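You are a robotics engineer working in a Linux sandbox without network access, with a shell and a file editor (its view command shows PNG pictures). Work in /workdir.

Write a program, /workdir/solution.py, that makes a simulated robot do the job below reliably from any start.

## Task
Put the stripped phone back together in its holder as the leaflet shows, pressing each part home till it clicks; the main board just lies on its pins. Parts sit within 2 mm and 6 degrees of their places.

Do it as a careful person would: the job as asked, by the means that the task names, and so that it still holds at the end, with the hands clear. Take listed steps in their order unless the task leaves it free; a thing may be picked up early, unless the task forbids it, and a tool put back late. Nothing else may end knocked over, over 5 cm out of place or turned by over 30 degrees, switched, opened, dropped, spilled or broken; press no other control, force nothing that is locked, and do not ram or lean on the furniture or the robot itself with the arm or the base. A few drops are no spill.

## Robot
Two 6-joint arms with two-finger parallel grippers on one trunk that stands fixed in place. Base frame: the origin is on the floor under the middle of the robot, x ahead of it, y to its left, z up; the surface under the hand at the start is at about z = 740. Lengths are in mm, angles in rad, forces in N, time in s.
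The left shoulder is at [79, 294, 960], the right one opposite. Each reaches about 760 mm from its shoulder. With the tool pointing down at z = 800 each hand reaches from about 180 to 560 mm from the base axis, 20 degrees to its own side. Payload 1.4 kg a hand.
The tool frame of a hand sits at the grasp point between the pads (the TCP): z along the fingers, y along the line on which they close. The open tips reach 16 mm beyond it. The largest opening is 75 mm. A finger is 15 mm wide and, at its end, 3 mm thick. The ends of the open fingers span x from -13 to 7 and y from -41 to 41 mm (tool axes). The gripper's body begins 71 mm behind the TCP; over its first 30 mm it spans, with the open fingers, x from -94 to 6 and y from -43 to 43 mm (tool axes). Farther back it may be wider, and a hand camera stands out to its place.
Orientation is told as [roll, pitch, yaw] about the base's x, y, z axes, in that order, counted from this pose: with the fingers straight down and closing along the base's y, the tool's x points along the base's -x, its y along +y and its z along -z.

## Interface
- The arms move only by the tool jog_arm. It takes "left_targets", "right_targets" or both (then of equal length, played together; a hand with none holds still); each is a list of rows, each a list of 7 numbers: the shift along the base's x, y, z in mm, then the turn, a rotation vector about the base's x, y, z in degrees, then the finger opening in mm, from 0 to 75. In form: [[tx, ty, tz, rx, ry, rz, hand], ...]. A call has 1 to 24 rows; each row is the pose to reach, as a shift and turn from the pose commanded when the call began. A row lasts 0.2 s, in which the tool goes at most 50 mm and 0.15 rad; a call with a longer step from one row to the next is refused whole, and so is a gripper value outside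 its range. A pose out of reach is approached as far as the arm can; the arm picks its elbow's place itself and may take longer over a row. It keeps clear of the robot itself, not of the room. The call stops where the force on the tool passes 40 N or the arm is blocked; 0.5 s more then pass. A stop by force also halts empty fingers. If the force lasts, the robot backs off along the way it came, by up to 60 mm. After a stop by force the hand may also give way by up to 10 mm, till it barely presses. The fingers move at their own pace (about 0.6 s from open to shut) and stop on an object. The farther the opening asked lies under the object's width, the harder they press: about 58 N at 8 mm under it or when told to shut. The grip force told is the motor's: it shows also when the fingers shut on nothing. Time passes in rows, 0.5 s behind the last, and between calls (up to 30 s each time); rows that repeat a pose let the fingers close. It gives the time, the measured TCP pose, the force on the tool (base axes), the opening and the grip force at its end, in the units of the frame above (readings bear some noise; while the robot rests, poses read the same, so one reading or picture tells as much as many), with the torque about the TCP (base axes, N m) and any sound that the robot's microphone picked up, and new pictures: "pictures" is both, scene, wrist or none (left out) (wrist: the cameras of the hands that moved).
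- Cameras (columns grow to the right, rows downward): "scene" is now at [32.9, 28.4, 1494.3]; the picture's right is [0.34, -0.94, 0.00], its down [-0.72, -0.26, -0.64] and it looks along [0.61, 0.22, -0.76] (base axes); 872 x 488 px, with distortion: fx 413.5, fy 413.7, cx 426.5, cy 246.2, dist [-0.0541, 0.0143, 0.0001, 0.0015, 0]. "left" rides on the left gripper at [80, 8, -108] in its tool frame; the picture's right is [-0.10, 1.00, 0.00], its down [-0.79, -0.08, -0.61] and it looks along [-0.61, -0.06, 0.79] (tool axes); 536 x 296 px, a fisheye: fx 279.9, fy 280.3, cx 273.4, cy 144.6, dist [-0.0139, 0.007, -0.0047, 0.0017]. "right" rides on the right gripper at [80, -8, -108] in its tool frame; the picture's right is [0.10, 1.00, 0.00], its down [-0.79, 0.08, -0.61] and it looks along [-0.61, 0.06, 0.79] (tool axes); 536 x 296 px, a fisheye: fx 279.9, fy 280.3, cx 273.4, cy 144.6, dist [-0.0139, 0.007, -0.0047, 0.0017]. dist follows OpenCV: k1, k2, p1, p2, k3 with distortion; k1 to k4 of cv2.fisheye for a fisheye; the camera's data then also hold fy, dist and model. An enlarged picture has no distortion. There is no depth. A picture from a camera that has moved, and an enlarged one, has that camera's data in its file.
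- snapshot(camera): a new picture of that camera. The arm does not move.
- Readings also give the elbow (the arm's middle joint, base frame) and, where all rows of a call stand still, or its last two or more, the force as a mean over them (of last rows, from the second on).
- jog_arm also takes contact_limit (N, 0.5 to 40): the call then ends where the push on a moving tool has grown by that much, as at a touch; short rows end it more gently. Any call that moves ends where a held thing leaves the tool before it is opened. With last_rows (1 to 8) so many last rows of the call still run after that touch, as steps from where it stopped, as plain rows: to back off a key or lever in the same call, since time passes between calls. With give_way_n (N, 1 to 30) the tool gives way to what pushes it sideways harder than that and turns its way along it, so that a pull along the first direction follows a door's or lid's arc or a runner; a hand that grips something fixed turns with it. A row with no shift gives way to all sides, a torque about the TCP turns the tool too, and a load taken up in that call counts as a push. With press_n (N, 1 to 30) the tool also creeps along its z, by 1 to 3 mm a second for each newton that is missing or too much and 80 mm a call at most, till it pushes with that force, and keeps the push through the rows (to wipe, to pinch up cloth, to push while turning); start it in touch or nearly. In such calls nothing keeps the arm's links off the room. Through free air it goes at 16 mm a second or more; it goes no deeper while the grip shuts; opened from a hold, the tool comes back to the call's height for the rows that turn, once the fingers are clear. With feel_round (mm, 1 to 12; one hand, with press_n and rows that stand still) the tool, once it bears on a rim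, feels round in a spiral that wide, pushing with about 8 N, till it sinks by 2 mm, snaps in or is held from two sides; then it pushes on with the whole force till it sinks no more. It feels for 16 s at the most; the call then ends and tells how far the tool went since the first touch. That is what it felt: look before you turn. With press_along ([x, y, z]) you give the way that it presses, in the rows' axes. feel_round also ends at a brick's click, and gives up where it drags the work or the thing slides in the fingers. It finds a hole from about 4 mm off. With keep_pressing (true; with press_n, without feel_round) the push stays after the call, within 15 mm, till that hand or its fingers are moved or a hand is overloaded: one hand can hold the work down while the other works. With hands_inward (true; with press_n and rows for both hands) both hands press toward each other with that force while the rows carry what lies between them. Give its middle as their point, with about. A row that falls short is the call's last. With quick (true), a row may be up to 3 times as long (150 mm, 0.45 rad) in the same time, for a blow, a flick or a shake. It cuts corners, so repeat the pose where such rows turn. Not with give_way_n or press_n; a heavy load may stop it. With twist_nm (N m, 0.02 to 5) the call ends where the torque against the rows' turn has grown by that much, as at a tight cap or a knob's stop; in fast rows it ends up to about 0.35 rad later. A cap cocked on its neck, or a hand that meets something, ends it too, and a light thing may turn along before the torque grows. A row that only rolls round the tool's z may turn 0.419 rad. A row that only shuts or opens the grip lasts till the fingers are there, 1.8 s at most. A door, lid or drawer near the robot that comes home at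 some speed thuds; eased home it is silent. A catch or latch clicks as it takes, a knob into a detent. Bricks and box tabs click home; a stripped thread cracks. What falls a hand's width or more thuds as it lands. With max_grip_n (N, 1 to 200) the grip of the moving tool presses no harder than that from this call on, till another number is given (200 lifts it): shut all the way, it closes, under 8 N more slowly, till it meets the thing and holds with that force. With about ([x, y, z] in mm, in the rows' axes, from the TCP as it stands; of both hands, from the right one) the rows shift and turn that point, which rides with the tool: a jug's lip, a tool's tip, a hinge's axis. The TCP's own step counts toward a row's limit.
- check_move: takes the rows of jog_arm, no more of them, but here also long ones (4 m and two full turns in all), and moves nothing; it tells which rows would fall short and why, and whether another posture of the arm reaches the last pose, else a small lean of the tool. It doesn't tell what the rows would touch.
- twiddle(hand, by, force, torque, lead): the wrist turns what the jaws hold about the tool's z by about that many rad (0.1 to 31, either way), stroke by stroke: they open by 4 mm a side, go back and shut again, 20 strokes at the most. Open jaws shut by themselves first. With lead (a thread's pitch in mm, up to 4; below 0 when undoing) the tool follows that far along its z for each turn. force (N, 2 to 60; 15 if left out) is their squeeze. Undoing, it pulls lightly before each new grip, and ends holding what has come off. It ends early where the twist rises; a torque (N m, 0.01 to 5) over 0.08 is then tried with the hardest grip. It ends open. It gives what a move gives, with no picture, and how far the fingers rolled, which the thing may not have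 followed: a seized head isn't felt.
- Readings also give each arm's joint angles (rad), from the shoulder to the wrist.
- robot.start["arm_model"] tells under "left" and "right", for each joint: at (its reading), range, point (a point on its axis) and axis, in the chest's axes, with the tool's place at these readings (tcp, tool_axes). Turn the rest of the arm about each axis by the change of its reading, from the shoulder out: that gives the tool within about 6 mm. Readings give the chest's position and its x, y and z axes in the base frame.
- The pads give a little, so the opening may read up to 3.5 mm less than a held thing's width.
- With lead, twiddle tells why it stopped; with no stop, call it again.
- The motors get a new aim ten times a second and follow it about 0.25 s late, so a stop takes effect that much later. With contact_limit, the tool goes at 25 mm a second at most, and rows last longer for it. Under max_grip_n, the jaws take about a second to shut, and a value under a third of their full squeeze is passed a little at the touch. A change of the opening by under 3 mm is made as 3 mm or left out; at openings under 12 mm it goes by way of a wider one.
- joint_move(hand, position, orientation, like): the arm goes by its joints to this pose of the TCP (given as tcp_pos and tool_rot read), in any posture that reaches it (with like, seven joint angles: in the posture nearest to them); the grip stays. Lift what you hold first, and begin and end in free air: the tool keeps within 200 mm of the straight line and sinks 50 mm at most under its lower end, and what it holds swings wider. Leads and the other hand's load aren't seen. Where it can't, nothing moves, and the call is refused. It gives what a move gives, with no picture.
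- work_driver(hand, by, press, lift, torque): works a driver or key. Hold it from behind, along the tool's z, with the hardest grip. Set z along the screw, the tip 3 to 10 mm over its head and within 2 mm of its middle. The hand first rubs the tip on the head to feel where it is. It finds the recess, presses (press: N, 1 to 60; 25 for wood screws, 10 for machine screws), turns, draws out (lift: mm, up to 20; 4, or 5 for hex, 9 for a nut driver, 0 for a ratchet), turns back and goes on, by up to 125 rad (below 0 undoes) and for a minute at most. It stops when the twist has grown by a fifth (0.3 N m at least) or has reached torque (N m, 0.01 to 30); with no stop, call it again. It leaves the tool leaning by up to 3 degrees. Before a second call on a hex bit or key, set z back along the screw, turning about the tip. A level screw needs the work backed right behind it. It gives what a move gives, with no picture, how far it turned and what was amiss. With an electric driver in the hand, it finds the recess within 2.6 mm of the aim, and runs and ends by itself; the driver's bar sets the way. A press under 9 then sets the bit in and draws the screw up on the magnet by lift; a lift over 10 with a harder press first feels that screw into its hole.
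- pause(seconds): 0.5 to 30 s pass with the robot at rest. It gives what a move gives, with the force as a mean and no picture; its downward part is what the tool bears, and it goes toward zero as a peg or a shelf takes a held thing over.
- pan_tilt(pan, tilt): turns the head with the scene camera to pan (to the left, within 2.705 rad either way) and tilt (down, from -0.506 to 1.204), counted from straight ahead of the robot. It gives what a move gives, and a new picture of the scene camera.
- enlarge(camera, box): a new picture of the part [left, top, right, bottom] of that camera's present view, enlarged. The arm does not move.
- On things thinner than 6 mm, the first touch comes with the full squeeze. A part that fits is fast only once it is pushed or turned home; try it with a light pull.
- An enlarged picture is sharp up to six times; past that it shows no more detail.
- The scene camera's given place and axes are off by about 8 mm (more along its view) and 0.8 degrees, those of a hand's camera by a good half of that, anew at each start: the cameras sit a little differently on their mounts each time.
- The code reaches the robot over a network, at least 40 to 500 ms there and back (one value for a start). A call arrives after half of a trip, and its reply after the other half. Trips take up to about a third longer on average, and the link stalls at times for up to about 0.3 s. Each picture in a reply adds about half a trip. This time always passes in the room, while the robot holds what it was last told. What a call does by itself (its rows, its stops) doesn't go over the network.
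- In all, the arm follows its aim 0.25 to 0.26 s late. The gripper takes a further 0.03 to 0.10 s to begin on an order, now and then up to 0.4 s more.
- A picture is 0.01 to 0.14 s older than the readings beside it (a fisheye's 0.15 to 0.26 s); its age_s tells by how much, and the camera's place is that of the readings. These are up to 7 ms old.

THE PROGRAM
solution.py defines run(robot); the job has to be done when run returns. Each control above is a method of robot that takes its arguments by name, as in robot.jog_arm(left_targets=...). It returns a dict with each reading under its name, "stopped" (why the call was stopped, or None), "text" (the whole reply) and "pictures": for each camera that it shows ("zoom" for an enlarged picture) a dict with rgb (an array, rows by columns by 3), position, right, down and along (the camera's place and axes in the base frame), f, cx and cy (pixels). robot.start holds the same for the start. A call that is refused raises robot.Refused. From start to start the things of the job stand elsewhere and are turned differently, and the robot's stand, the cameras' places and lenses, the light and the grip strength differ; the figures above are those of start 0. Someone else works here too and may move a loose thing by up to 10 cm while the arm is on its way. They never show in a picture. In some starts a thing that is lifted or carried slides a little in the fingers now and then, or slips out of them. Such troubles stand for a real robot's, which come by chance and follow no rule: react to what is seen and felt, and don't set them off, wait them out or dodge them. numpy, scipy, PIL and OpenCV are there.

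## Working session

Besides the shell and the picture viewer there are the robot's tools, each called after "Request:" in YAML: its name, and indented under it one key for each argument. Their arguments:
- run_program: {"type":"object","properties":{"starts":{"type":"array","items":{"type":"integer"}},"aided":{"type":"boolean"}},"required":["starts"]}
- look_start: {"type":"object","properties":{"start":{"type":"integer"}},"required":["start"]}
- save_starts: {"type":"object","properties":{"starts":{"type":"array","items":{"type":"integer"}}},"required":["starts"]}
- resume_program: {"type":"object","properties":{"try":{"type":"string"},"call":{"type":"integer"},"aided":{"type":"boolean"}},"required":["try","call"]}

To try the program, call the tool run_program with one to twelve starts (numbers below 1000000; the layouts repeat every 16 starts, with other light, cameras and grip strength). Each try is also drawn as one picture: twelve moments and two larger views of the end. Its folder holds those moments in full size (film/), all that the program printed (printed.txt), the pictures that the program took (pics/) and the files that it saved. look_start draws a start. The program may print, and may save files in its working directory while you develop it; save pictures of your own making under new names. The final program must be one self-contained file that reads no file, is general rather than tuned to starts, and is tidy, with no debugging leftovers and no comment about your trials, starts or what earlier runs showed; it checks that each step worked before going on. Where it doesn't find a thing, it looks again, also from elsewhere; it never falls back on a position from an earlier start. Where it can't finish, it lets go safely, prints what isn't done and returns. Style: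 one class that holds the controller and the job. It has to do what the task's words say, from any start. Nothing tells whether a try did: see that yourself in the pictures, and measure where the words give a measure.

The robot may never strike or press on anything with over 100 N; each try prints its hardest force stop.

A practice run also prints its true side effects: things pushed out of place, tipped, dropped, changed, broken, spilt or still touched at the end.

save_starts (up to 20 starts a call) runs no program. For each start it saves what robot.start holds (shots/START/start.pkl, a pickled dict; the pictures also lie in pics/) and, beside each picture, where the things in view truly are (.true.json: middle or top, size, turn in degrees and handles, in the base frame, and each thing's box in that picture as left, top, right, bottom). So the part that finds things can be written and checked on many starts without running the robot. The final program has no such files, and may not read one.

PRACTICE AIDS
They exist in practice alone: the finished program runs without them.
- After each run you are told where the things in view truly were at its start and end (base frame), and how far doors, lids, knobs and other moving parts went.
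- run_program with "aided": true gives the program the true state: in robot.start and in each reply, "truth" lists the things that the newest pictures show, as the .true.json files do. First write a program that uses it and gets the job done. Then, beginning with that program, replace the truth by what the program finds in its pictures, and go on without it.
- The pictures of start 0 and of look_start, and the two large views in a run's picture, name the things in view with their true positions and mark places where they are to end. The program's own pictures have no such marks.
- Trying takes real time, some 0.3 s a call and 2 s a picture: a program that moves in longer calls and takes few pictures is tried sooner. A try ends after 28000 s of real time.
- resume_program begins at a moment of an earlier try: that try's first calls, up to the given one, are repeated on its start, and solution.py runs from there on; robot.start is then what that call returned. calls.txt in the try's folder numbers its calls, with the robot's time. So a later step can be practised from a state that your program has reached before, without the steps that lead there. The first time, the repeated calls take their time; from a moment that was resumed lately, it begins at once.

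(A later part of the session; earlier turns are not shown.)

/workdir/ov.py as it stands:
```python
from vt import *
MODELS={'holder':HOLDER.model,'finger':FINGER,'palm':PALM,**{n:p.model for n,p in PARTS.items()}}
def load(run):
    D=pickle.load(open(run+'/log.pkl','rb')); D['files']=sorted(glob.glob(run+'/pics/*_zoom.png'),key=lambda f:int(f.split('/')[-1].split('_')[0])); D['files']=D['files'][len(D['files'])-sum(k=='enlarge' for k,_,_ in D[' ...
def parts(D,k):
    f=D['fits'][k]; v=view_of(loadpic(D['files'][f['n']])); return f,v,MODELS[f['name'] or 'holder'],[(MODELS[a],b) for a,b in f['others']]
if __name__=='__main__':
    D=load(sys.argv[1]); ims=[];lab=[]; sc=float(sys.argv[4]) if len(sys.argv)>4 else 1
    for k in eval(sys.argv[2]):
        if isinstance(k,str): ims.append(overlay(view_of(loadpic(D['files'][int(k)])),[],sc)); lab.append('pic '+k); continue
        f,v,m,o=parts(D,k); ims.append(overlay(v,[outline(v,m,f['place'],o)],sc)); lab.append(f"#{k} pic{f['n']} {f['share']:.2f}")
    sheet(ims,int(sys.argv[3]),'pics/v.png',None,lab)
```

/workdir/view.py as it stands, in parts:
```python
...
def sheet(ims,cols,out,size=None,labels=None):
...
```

View /workdir/start0/pics/000_scene.png

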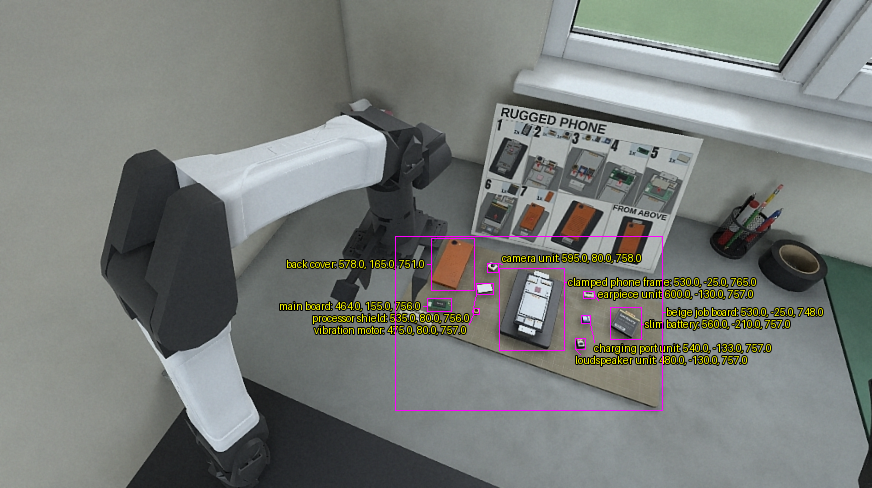

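```bash
cd /workdir && cat runs/018_start0/printed.txt | tail -75 | cut -c1-220; cat view.py
```

```text
[299 440s] fit#15 shield 0.38 93 [-0.06 -0.18 -0.16 -0.21  0.68 -0.28] sd [0.1  0.52 0.21]
[299 440s] in hand [-0.06 -0.18 -0.16 -0.21  0.68 -0.28]
[299 440s] seen [-0.72 -0.75  0.65 -2.65 -0.63 -0.04] ([558.0, -24.0, 789.0] -90.00 15 [783.0, 795.0])
[303 444s] fit#16 None 0.87 370 [-0.45 -0.49  0.42 -0.51 -0.    0.08] sd [0.03 0.12 0.07]
[303 444s] fit#17 shield 0.75 100 [ 0.91 -0.46  0.47 -0.53 -0.14 -0.28] sd [0.05 0.32 0.14]
[303 444s] inspected [ 0.91 -0.46  1.47 -0.53 -0.14 -0.28] ([558.0, -26.0, 784.0] -90.00 0 [782.0, 786.0])
[304 446s] to press (0.87 0)
[305 449s] touched [-0.02  1.88 -0.68  3.25 -0.84  0.55]
[306 451s] force 8 [-5.35, -3.36, 13.31] [-1.79 -0.14 -3.67  2.96 -0.88  0.8 ] [-2, 102, 31, 56, -31, 5]
[307 452s] HEARD snap
[307 452s] force 12 [-1.65, -0.43, 18.6] [-1.3  -0.93 -5.57  2.73 -0.84  0.89] [-1, 129, 43, 83, -44, 6]
[311 456s] fit#18 None 0.83 365 [ 0.84  0.43  0.2   0.07  0.17 -0.1 ] sd [0.03 0.13 0.07]
[311 456s] fit#19 shield 0.89 72 [ 0.25 -0.03 -0.93  0.62 -0.38  0.16] sd [0.05 0.34 0.16]
[311 456s] inspected [ 0.25 -0.03  0.07  0.62 -0.38  0.16] ([559.0, -25.0, 783.0] -90.00 0 [781.0, 785.0])
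[311 456s] ===== battery right 4.71 -30.00 -0.13 0.12 0.34
[315 465s] fit#20 battery 0.97 349 [ 0.93  1.   -0.17  0.08 -0.06 -1.19] sd [0.04 0.04 0.14]
[316 467s] over (0.37 1)
[318 469s] pick (0.45 2)
[320 472s] gripped [-0.36  0.03  0.17  0.8   1.71 -1.61] 51.20 23.10
[323 476s] fit#21 None 0.90 125 [-0.27 -0.17  0.8   0.17  0.09  0.06] sd [0.08 0.04 0.21]
[323 476s] fit#22 battery 0.95 245 [-0.47 -0.16 -0.19 -0.69 -0.16  1.63] sd [0.05 0.05 0.16]
[323 476s] in hand [-0.47 -0.16 -0.19 -0.69 -0.16  1.63]
[324 477s] lined up (0.77 1)
[326 478s] fit#23 None 0.92 193 [-0.72 -0.19  0.45  0.07  0.06  0.06] sd [0.04 0.04 0.12]
[326 478s] fit#24 battery 0.88 193 [ 0.06 -0.02  0.08 -0.24 -0.31  0.02] sd [0.05 0.06 0.19]
[326 478s] in hand [ 0.06 -0.02  0.08 -0.24 -0.31  0.02]
[331 484s] lined up (0.49 5)
[331 484s] hover [-0.54  1.53  7.41 -0.43  0.33  0.23]
[332 486s] down [-0.66 -1.07  0.94 -1.43  1.15  0.45]
[334 487s] fit#25 None 0.97 394 [ 0.39 -0.21 -0.12 -0.04  0.09 -0.03] sd [0.03 0.04 0.1 ]
[334 487s] fit#26 battery 0.95 164 [-0.05 -0.03  0.17 -0.15  0.43 -0.09] sd [0.06 0.06 0.2 ]
[334 487s] in hand [-0.05 -0.03  0.17 -0.15  0.43 -0.09]
[334 487s] seen [-0.54 -0.02  2.64 -1.4   1.61  0.3 ] ([518.0, -24.0, 782.0] -90.00 3 [777.0, 787.0])
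[337 491s] fit#27 None 0.90 364 [-0.46  0.21  0.38  0.18 -0.06  0.09] sd [0.03 0.03 0.09]
[337 491s] fit#28 battery 0.85 184 [-0.29 -0.01  1.37  0.25 -0.26 -0.09] sd [0.08 0.09 0.27]
[337 491s] inspected [-0.29 -0.01  2.37  0.25 -0.26 -0.09] ([518.0, -25.0, 782.0] -90.00 0 [778.0, 785.0])
[340 496s] to press (0.28 2)
[341 499s] touched [-0.54 -0.38  1.68  0.89  1.63  0.41]
[342 500s] force 8 [-2.36, -1.64, 13.23] [ 0.44 -0.63 -1.55  0.81  0.94  0.42] [3, 94, 27, 31, 130, 2]
[343 502s] HEARD snap
[343 502s] force 12 [-3.11, -1.67, 17.3] [ 1.29 -1.11 -3.84  0.67  0.77  0.4 ] [4, 116, 39, 46, 188, 3]
[347 506s] fit#29 None 0.92 415 [ 0.79  0.45  0.3  -0.33  0.33 -0.1 ] sd [0.03 0.02 0.13]
[347 506s] fit#30 battery 1.00 82 [-0.1  -0.06  0.    0.6  -0.34 -0.18] sd [0.15 0.1  0.4 ]
[347 506s] inspected [-0.1  -0.06  1.    0.6  -0.34 -0.18] ([518.0, -25.0, 781.0] -90.00 0 [777.0, 784.0])
[347 506s] ===== back cover left 0.00 30.00 0.79 0.17 3.94
[351 516s] fit#31 back cover 0.95 191 [-2.87 -0.88 -1.04 -0.47  0.23 -0.02] sd [0.04 0.15 0.11]
[352 518s] over (0.66 1)
[356 522s] pick (0.52 4)
[358 524s] gripped [-0.83 -0.49  0.13  1.75 -1.13 -0.14] 57.30 19.70
[361 528s] fit#32 None 0.86 167 [-0.72  0.58  2.18 -0.07  0.18  0.16] sd [0.06 0.12 0.11]
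[361 528s] fit#33 back cover 0.86 221 [-0.15 -1.14  0.17 -0.12  1.26  0.22] sd [0.04 0.13 0.07]
[361 528s] in hand [-0.15 -1.14  0.17 -0.12  1.26  0.22]
[365 533s] lined up (0.80 4)
[367 534s] fit#34 None 0.87 146 [-0.95  0.19  0.27 -0.02 -0.08 -0.1 ] sd [0.07 0.11 0.13]
[367 534s] fit#35 back cover 0.84 221 [-0.   -0.03 -0.09 -0.05 -0.11 -0.08] sd [0.04 0.12 0.07]
[367 534s] in hand [-0.   -0.03 -0.09 -0.05 -0.11 -0.08]
[374 541s] lined up (0.34 7)
[374 541s] hover [ 0.9   1.26  7.82  0.31 -0.81 -0.06]
[375 544s] down [-0.04  0.88  2.34 -0.08 -0.44 -0.08]
[377 545s] fit#36 None 0.94 136 [ 1.57  1.64  0.42 -0.03 -0.14 -0.17] sd [0.11 0.16 0.13]
[377 545s] fit#37 back cover 0.76 219 [ 0.02 -0.2   0.16 -0.9   0.1   0.01] sd [0.04 0.14 0.07]
[377 545s] in hand [ 0.02 -0.2   0.16 -0.9   0.1   0.01]
[377 545s] seen [-0.76 -0.62  3.42 -0.84 -0.27  0.06] ([533.0, -24.0, 785.0] -90.00 1 [779.0, 791.0])
[381 549s] fit#38 None 0.96 112 [-0.6  -0.83 -0.05 -0.1   0.18  0.12] sd [0.15 0.54 0.26]
[381 549s] fit#39 back cover 0.88 222 [-0.29  1.45  1.3  -1.63 -0.15 -0.19] sd [0.04 0.14 0.09]
[381 549s] inspected [-0.26  1.15  2.32 -1.56 -0.13 -0.18] ([533.0, -24.0, 784.0] -90.00 1 [777.0, 790.0])
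[384 554s] to press (0.65 2)
[385 557s] touched [ 0.53  0.6   0.16  2.25 -1.85 -1.68]
[386 559s] force 8 [-7.03, 4.88, 13.97] [ 0.56 -1.11 -1.39  1.74 -1.57 -1.82] [-1, 99, 42, 25, -22, 3]
[387 560s] force 12 [-4.85, 2.99, 18.2] [ 0.22 -1.78 -2.31  1.45 -1.45 -1.88] [-1, 123, 62, 37, -33, 3]
[388 562s] force 16 [-5.22, 3.5, 22.18] [ 0.   -2.61 -2.93  1.34 -1.34 -1.94] [-1, 151, 74, 55, -45, 4]
[389 563s] force 19 [-5.25, 3.27, 25.73] [-0.53 -3.65 -4.25  1.18 -1.18 -1.97] [-2, 172, 81, 69, -54, 5]
[390 564s] STOPPED stopped in row 4 (left hand): the arm was blocked (hand on something outside); the commanded pose is now the measured one
the left arm was stopped (stopped in row 4 (left hand): the arm was blocked (hand on something outside); the commanded pose is now the measured one)
calls 390 zooms 22 real 377 cpu 11
import pickle,sys,numpy as np,cv2
def sheet(ims,cols,out,size=None,labels=None):
    ims=[np.ascontiguousarray(i) for i in ims]
    if size: ims=[cv2.resize(i,(size,int(size*i.shape[0]/i.shape[1])),interpolation=cv2.INTER_AREA) for i in ims]
    H=max(i.shape[0] for i in ims); W=max(i.shape[1] for i in ims)
    rows=-(-len(ims)//cols); S=np.zeros((H*rows,W*cols,3),np.uint8)
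    for k,i in enumerate(ims):
        y,x=k//cols*H,k%cols*W; S[y:y+i.shape[0],x:x+i.shape[1]]=i
        if labels: cv2.putText(S,str(labels[k]),(x+4,y+16),0,0.55,(255,0,255),2)
    cv2.imwrite(out,S[...,::-1])
if __name__=='__main__':
    L=pickle.load(open(sys.argv[1]+'/log.pkl','rb')); idx=eval(sys.argv[2])
    sheet([L[i]['pic']['rgb'] for i in idx],int(sys.argv[3]),'pics/v.png',int(sys.argv[4]) if len(sys.argv)>4 else None,[f"{i} {L[i]['tag']}" for i in idx])
```

```bash
cd /workdir && python3 ov.py runs/018_start0 "[31,32,33,36,38,39]" 3 1.0
```

```text
(no output)
```

View /workdir/pics/v.png

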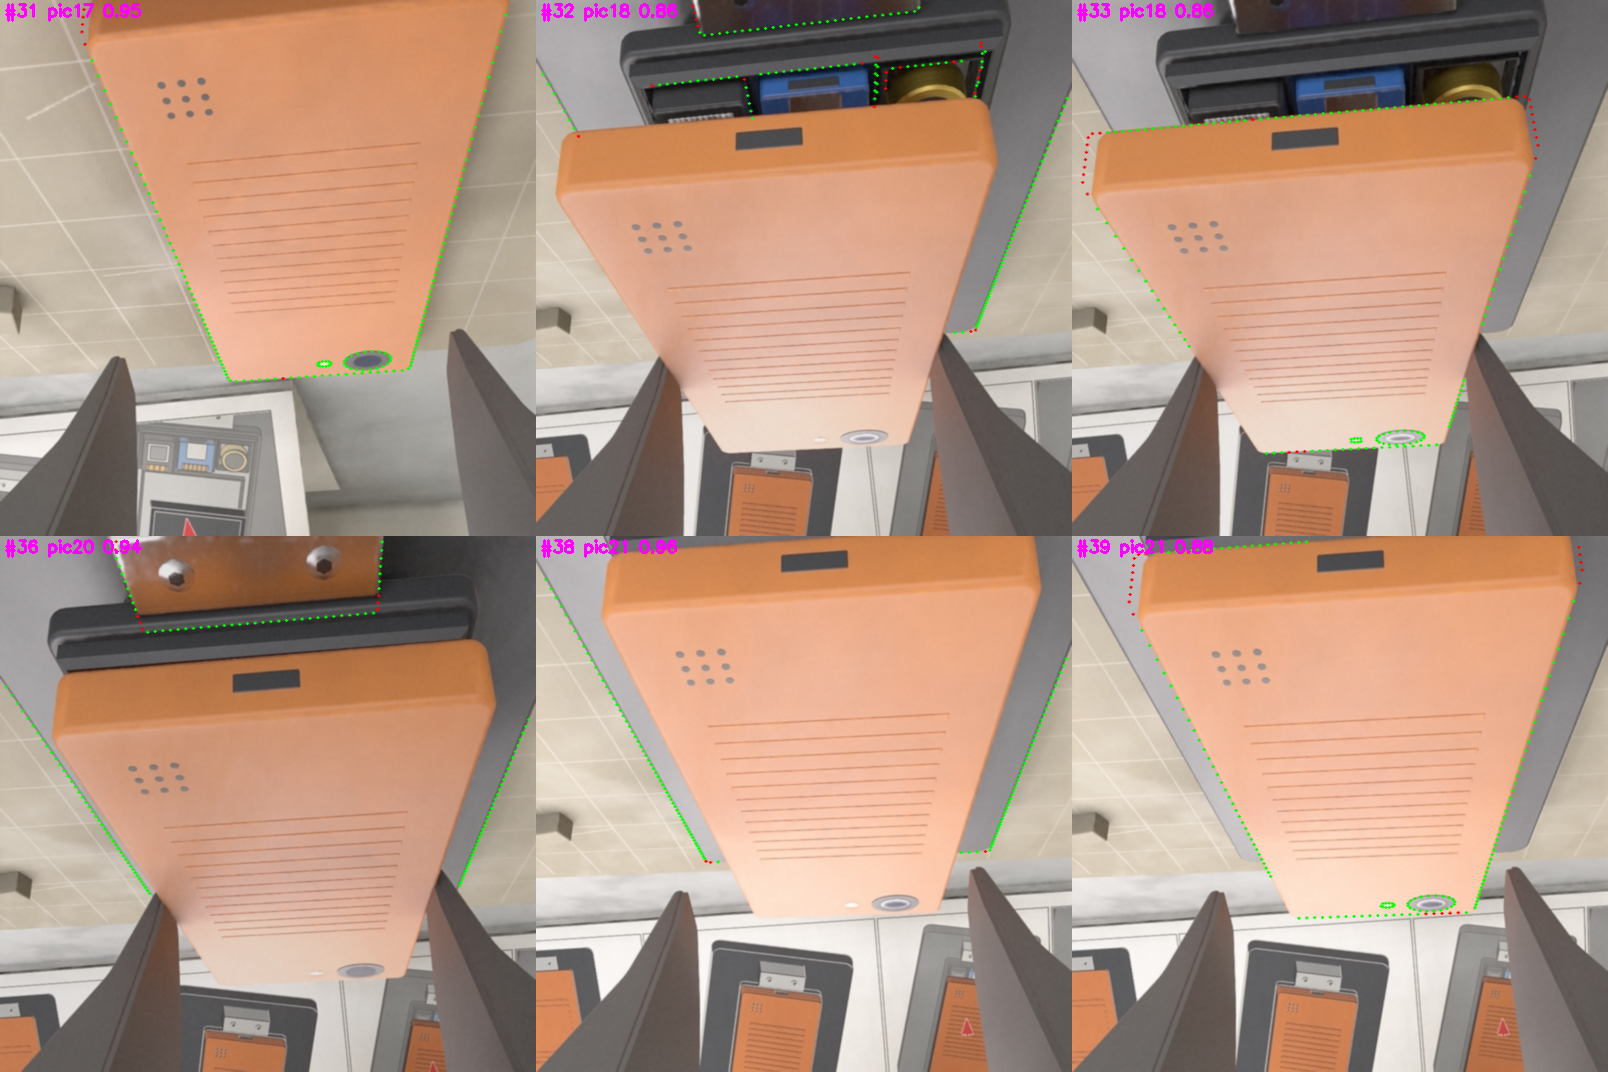

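```bash
cd /workdir && cat > t6.py <<'E'
from ov import *
D=load('runs/018_start0')
ims=[]
for k in (18,20):
    a=cv2.imread(D['files'][k])[...,::-1][:270]
    a=(255*(a/255.)**0.6).astype(np.uint8)
    ims.append(cv2.resize(a,None,fx=2.6,fy=2.6,interpolation=cv2.INTER_CUBIC))
sheet(ims,1,'pics/v.png')
E
python3 t6.py; python3 -c "
import pickle
O=pickle.load(open('obs.pkl','rb')); print(len(O)); print([ (type(x).__name__) for x in O[0]] if not isinstance(O[0],dict) else O[0].keys())
import collections; print(collections.Counter(o[0] if not isinstance(o,dict) else o['name'] for o in O))
O=pickle.load(open('obs5.pkl','rb')); print([(o[0],round(o[-1],2)) for o in O]); print(O[0][2])
"
```

```text
85
['str', 'str', 'list', 'ndarray', 'float64']
Counter({'motor': 10, 'main board': 10, 'back cover': 10, 'shield': 10, 'loudspeaker': 10, 'charging port': 10, 'battery': 10, 'camera': 5, 'frame': 5, 'earpiece': 5})
[('loudspeaker', np.float64(0.89)), ('charging port', np.float64(0.96)), ('earpiece', np.float64(0.85)), ('battery', np.float64(1.0)), ('battery', np.float64(1.0)), ('battery', np.float64(1.0)), ('loudspeaker', np.float64(0.77)), ('earpiece', np.float64(0.97)), ('motor', np.float64(0.99)), ('shield', np.float64(0.96)), ('camera', np.float64(0.93)), ('back cover', np.float64(0.79)), ('motor', np.float64(0.91)), ('shield', np.float64(0.88)), ('camera', np.float64(0.9)), ('back cover', np.float64(0.82)), ('back cover', np.float64(0.89))]
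[array([[ 9.34358327e-02,  9.95626118e-01,  9.22503378e-04,
         4.24152101e+01],
       [-7.86230520e-01,  7.43743350e-02, -6.13509337e-01,
         1.84227271e+00],
       [-6.10896010e-01,  5.66519496e-02,  7.89721323e-01,
         1.38382191e+02],
       [ 0.00000000e+00,  0.00000000e+00,  0.00000000e+00,
         1.00000000e+00]]), array([[ 9.34358327e-02, -9.95626118e-01,  9.22503378e-04,
        -3.22567488e+01],
       [-7.86230520e-01, -7.43743350e-02, -6.13509337e-01,
        -3.73580242e+00],
       [-6.10896010e-01, -5.66519496e-02,  7.89721323e-01,
         1.34133295e+02],
       [ 0.00000000e+00,  0.00000000e+00,  0.00000000e+00,
         1.00000000e+00]])]
```

View /workdir/pics/v.png

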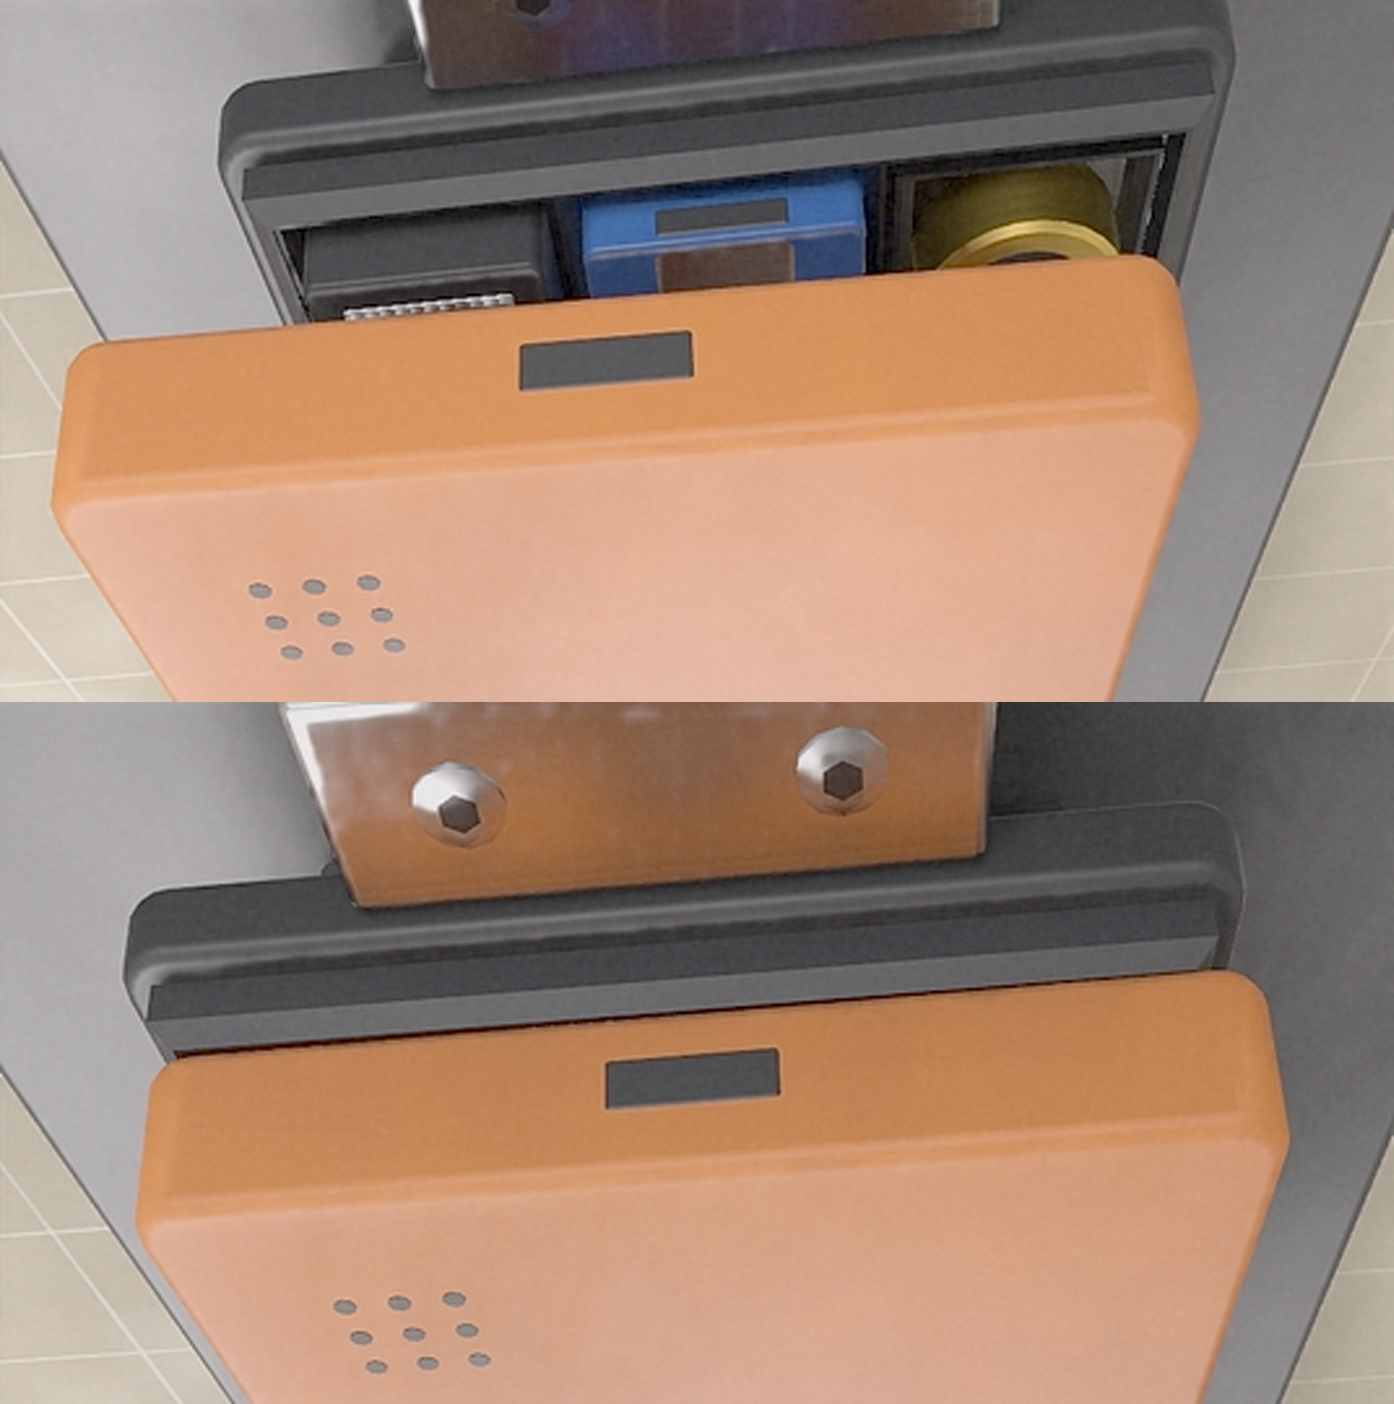

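```bash
cd /workdir && cat > t7.py <<'E'
from ov import *
D=load('runs/018_start0')
def hit(k,px,axis,val):
    f,v,m,o=parts(D,k); B=inv(f['place']); r=B[:3,:3]@np.r_[(np.array(px)-v.centre)/v.f,1]; t=(val-B[axis,3])/r[axis]; return B[:3,3]+t*r
print([hit(33,np.array(p)/2.6,2,10) for p in [(260,590),(368,581),(329,618),(291,652),(393,645)]])
print([hit(33,np.array(p)/2.6,1,-64) for p in [(520,345),(692,331),(521,390),(693,376)]])
for z in (-1.8,-0.8,0): print([hit(36,(np.array(p)-[0,702])/2.6,2,z) for p in [(459,815),(843,780),(438,815),(480,815)]])
for r in range(14,21):
    try: D=load(f'runs/{r:03d}_start0'); print(r,len(D['fits']),D['fits'][0]['call'],D['fits'][-1]['call'], [ (f['name'] or 'H')[:3] for f in D['fits']])
    except Exception as e: print(r,e)
E
python3 t7.py; head -3 runs/01[3-9]_start0/calls.txt | cut -c1-150; grep -n "resum\|repeat" runs/01[4-9]_start0/printed.txt | head
```

```text
[array([ 19.48, -55.9 ,  10.  ]), array([ 13.58, -55.97,  10.  ]), array([ 16.52, -52.91,  10.  ]), array([ 19.53, -49.92,  10.  ]), array([ 13.65, -49.88,  10.  ])]
[array([  4.11, -64.  ,   2.5 ]), array([ -4.52, -64.  ,   2.54]), array([  4.06, -64.  ,   5.31]), array([ -4.47, -64.  ,   5.33])]
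[array([  9.32, -71.95,  -1.8 ]), array([ -8.96, -71.98,  -1.8 ]), array([ 10.31, -72.06,  -1.8 ]), array([  8.33, -71.85,  -1.8 ])]
[array([  9.08, -72.8 ,  -0.8 ]), array([ -8.93, -72.83,  -0.8 ]), array([ 10.06, -72.9 ,  -0.8 ]), array([  8.11, -72.7 ,  -0.8 ])]
[array([  8.89, -73.48,   0.  ]), array([ -8.91, -73.51,   0.  ]), array([  9.85, -73.58,   0.  ]), array([  7.92, -73.38,   0.  ])]
14 6 25 51 ['ear', 'ear', 'H', 'H', 'H', 'ear']
15 12 53 127 ['H', 'ear', 'H', 'ear', 'cha', 'cha', 'H', 'H', 'H', 'cha', 'H', 'cha']
16 34 132 242 ['cam', 'H', 'cam', 'H', 'cam', 'H', 'cam', 'H', 'cam', 'H', 'cam', 'mot', 'H', 'mot', 'H', 'mot', 'H', 'mot', 'H', 'mot', 'H', 'mot', 'lou', 'H', 'lou', 'H', 'lou', 'H', 'lou', 'H', 'lou', 'H', 'lou', 'mai']
17 1 242 242 ['mai']
18 40 242 381 ['mai', 'H', 'mai', 'H', 'mai', 'H', 'mai', 'H', 'mai', 'shi', 'H', 'shi', 'H', 'shi', 'H', 'shi', 'H', 'shi', 'H', 'shi', 'bat', 'H', 'bat', 'H', 'bat', 'H', 'bat', 'H', 'bat', 'H', 'bat', 'bac', 'H', 'bac', 'H', 'bac', 'H', 'bac', 'H', 'bac']
19 list index out of range
20 8 272 386 ['shi', 'shi', 'shi', 'shi', 'shi', 'shi', 'shi', 'shi']
==> runs/013_start0/calls.txt <==
1 2.2 s jog_arm
2 3.6 s jog_arm
3 5.0 s pan_tilt

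==> runs/014_start0/calls.txt <==
1 2.2 s jog_arm
2 3.6 s jog_arm
3 5.0 s pan_tilt

==> runs/015_start0/calls.txt <==
1 2.2 s jog_arm
2 3.6 s jog_arm
3 5.0 s pan_tilt

==> runs/016_start0/calls.txt <==
1 2.2 s jog_arm
2 3.6 s jog_arm
3 5.0 s pan_tilt

==> runs/017_start0/calls.txt <==
1 2.2 s jog_arm
2 3.6 s jog_arm
3 5.0 s pan_tilt

==> runs/018_start0/calls.txt <==
1 2.2 s jog_arm
2 3.6 s jog_arm
3 5.0 s pan_tilt

==> runs/019_start0/calls.txt <==
1 2.2 s jog_arm
2 3.6 s jog_arm
3 5.0 s pan_tilt
```

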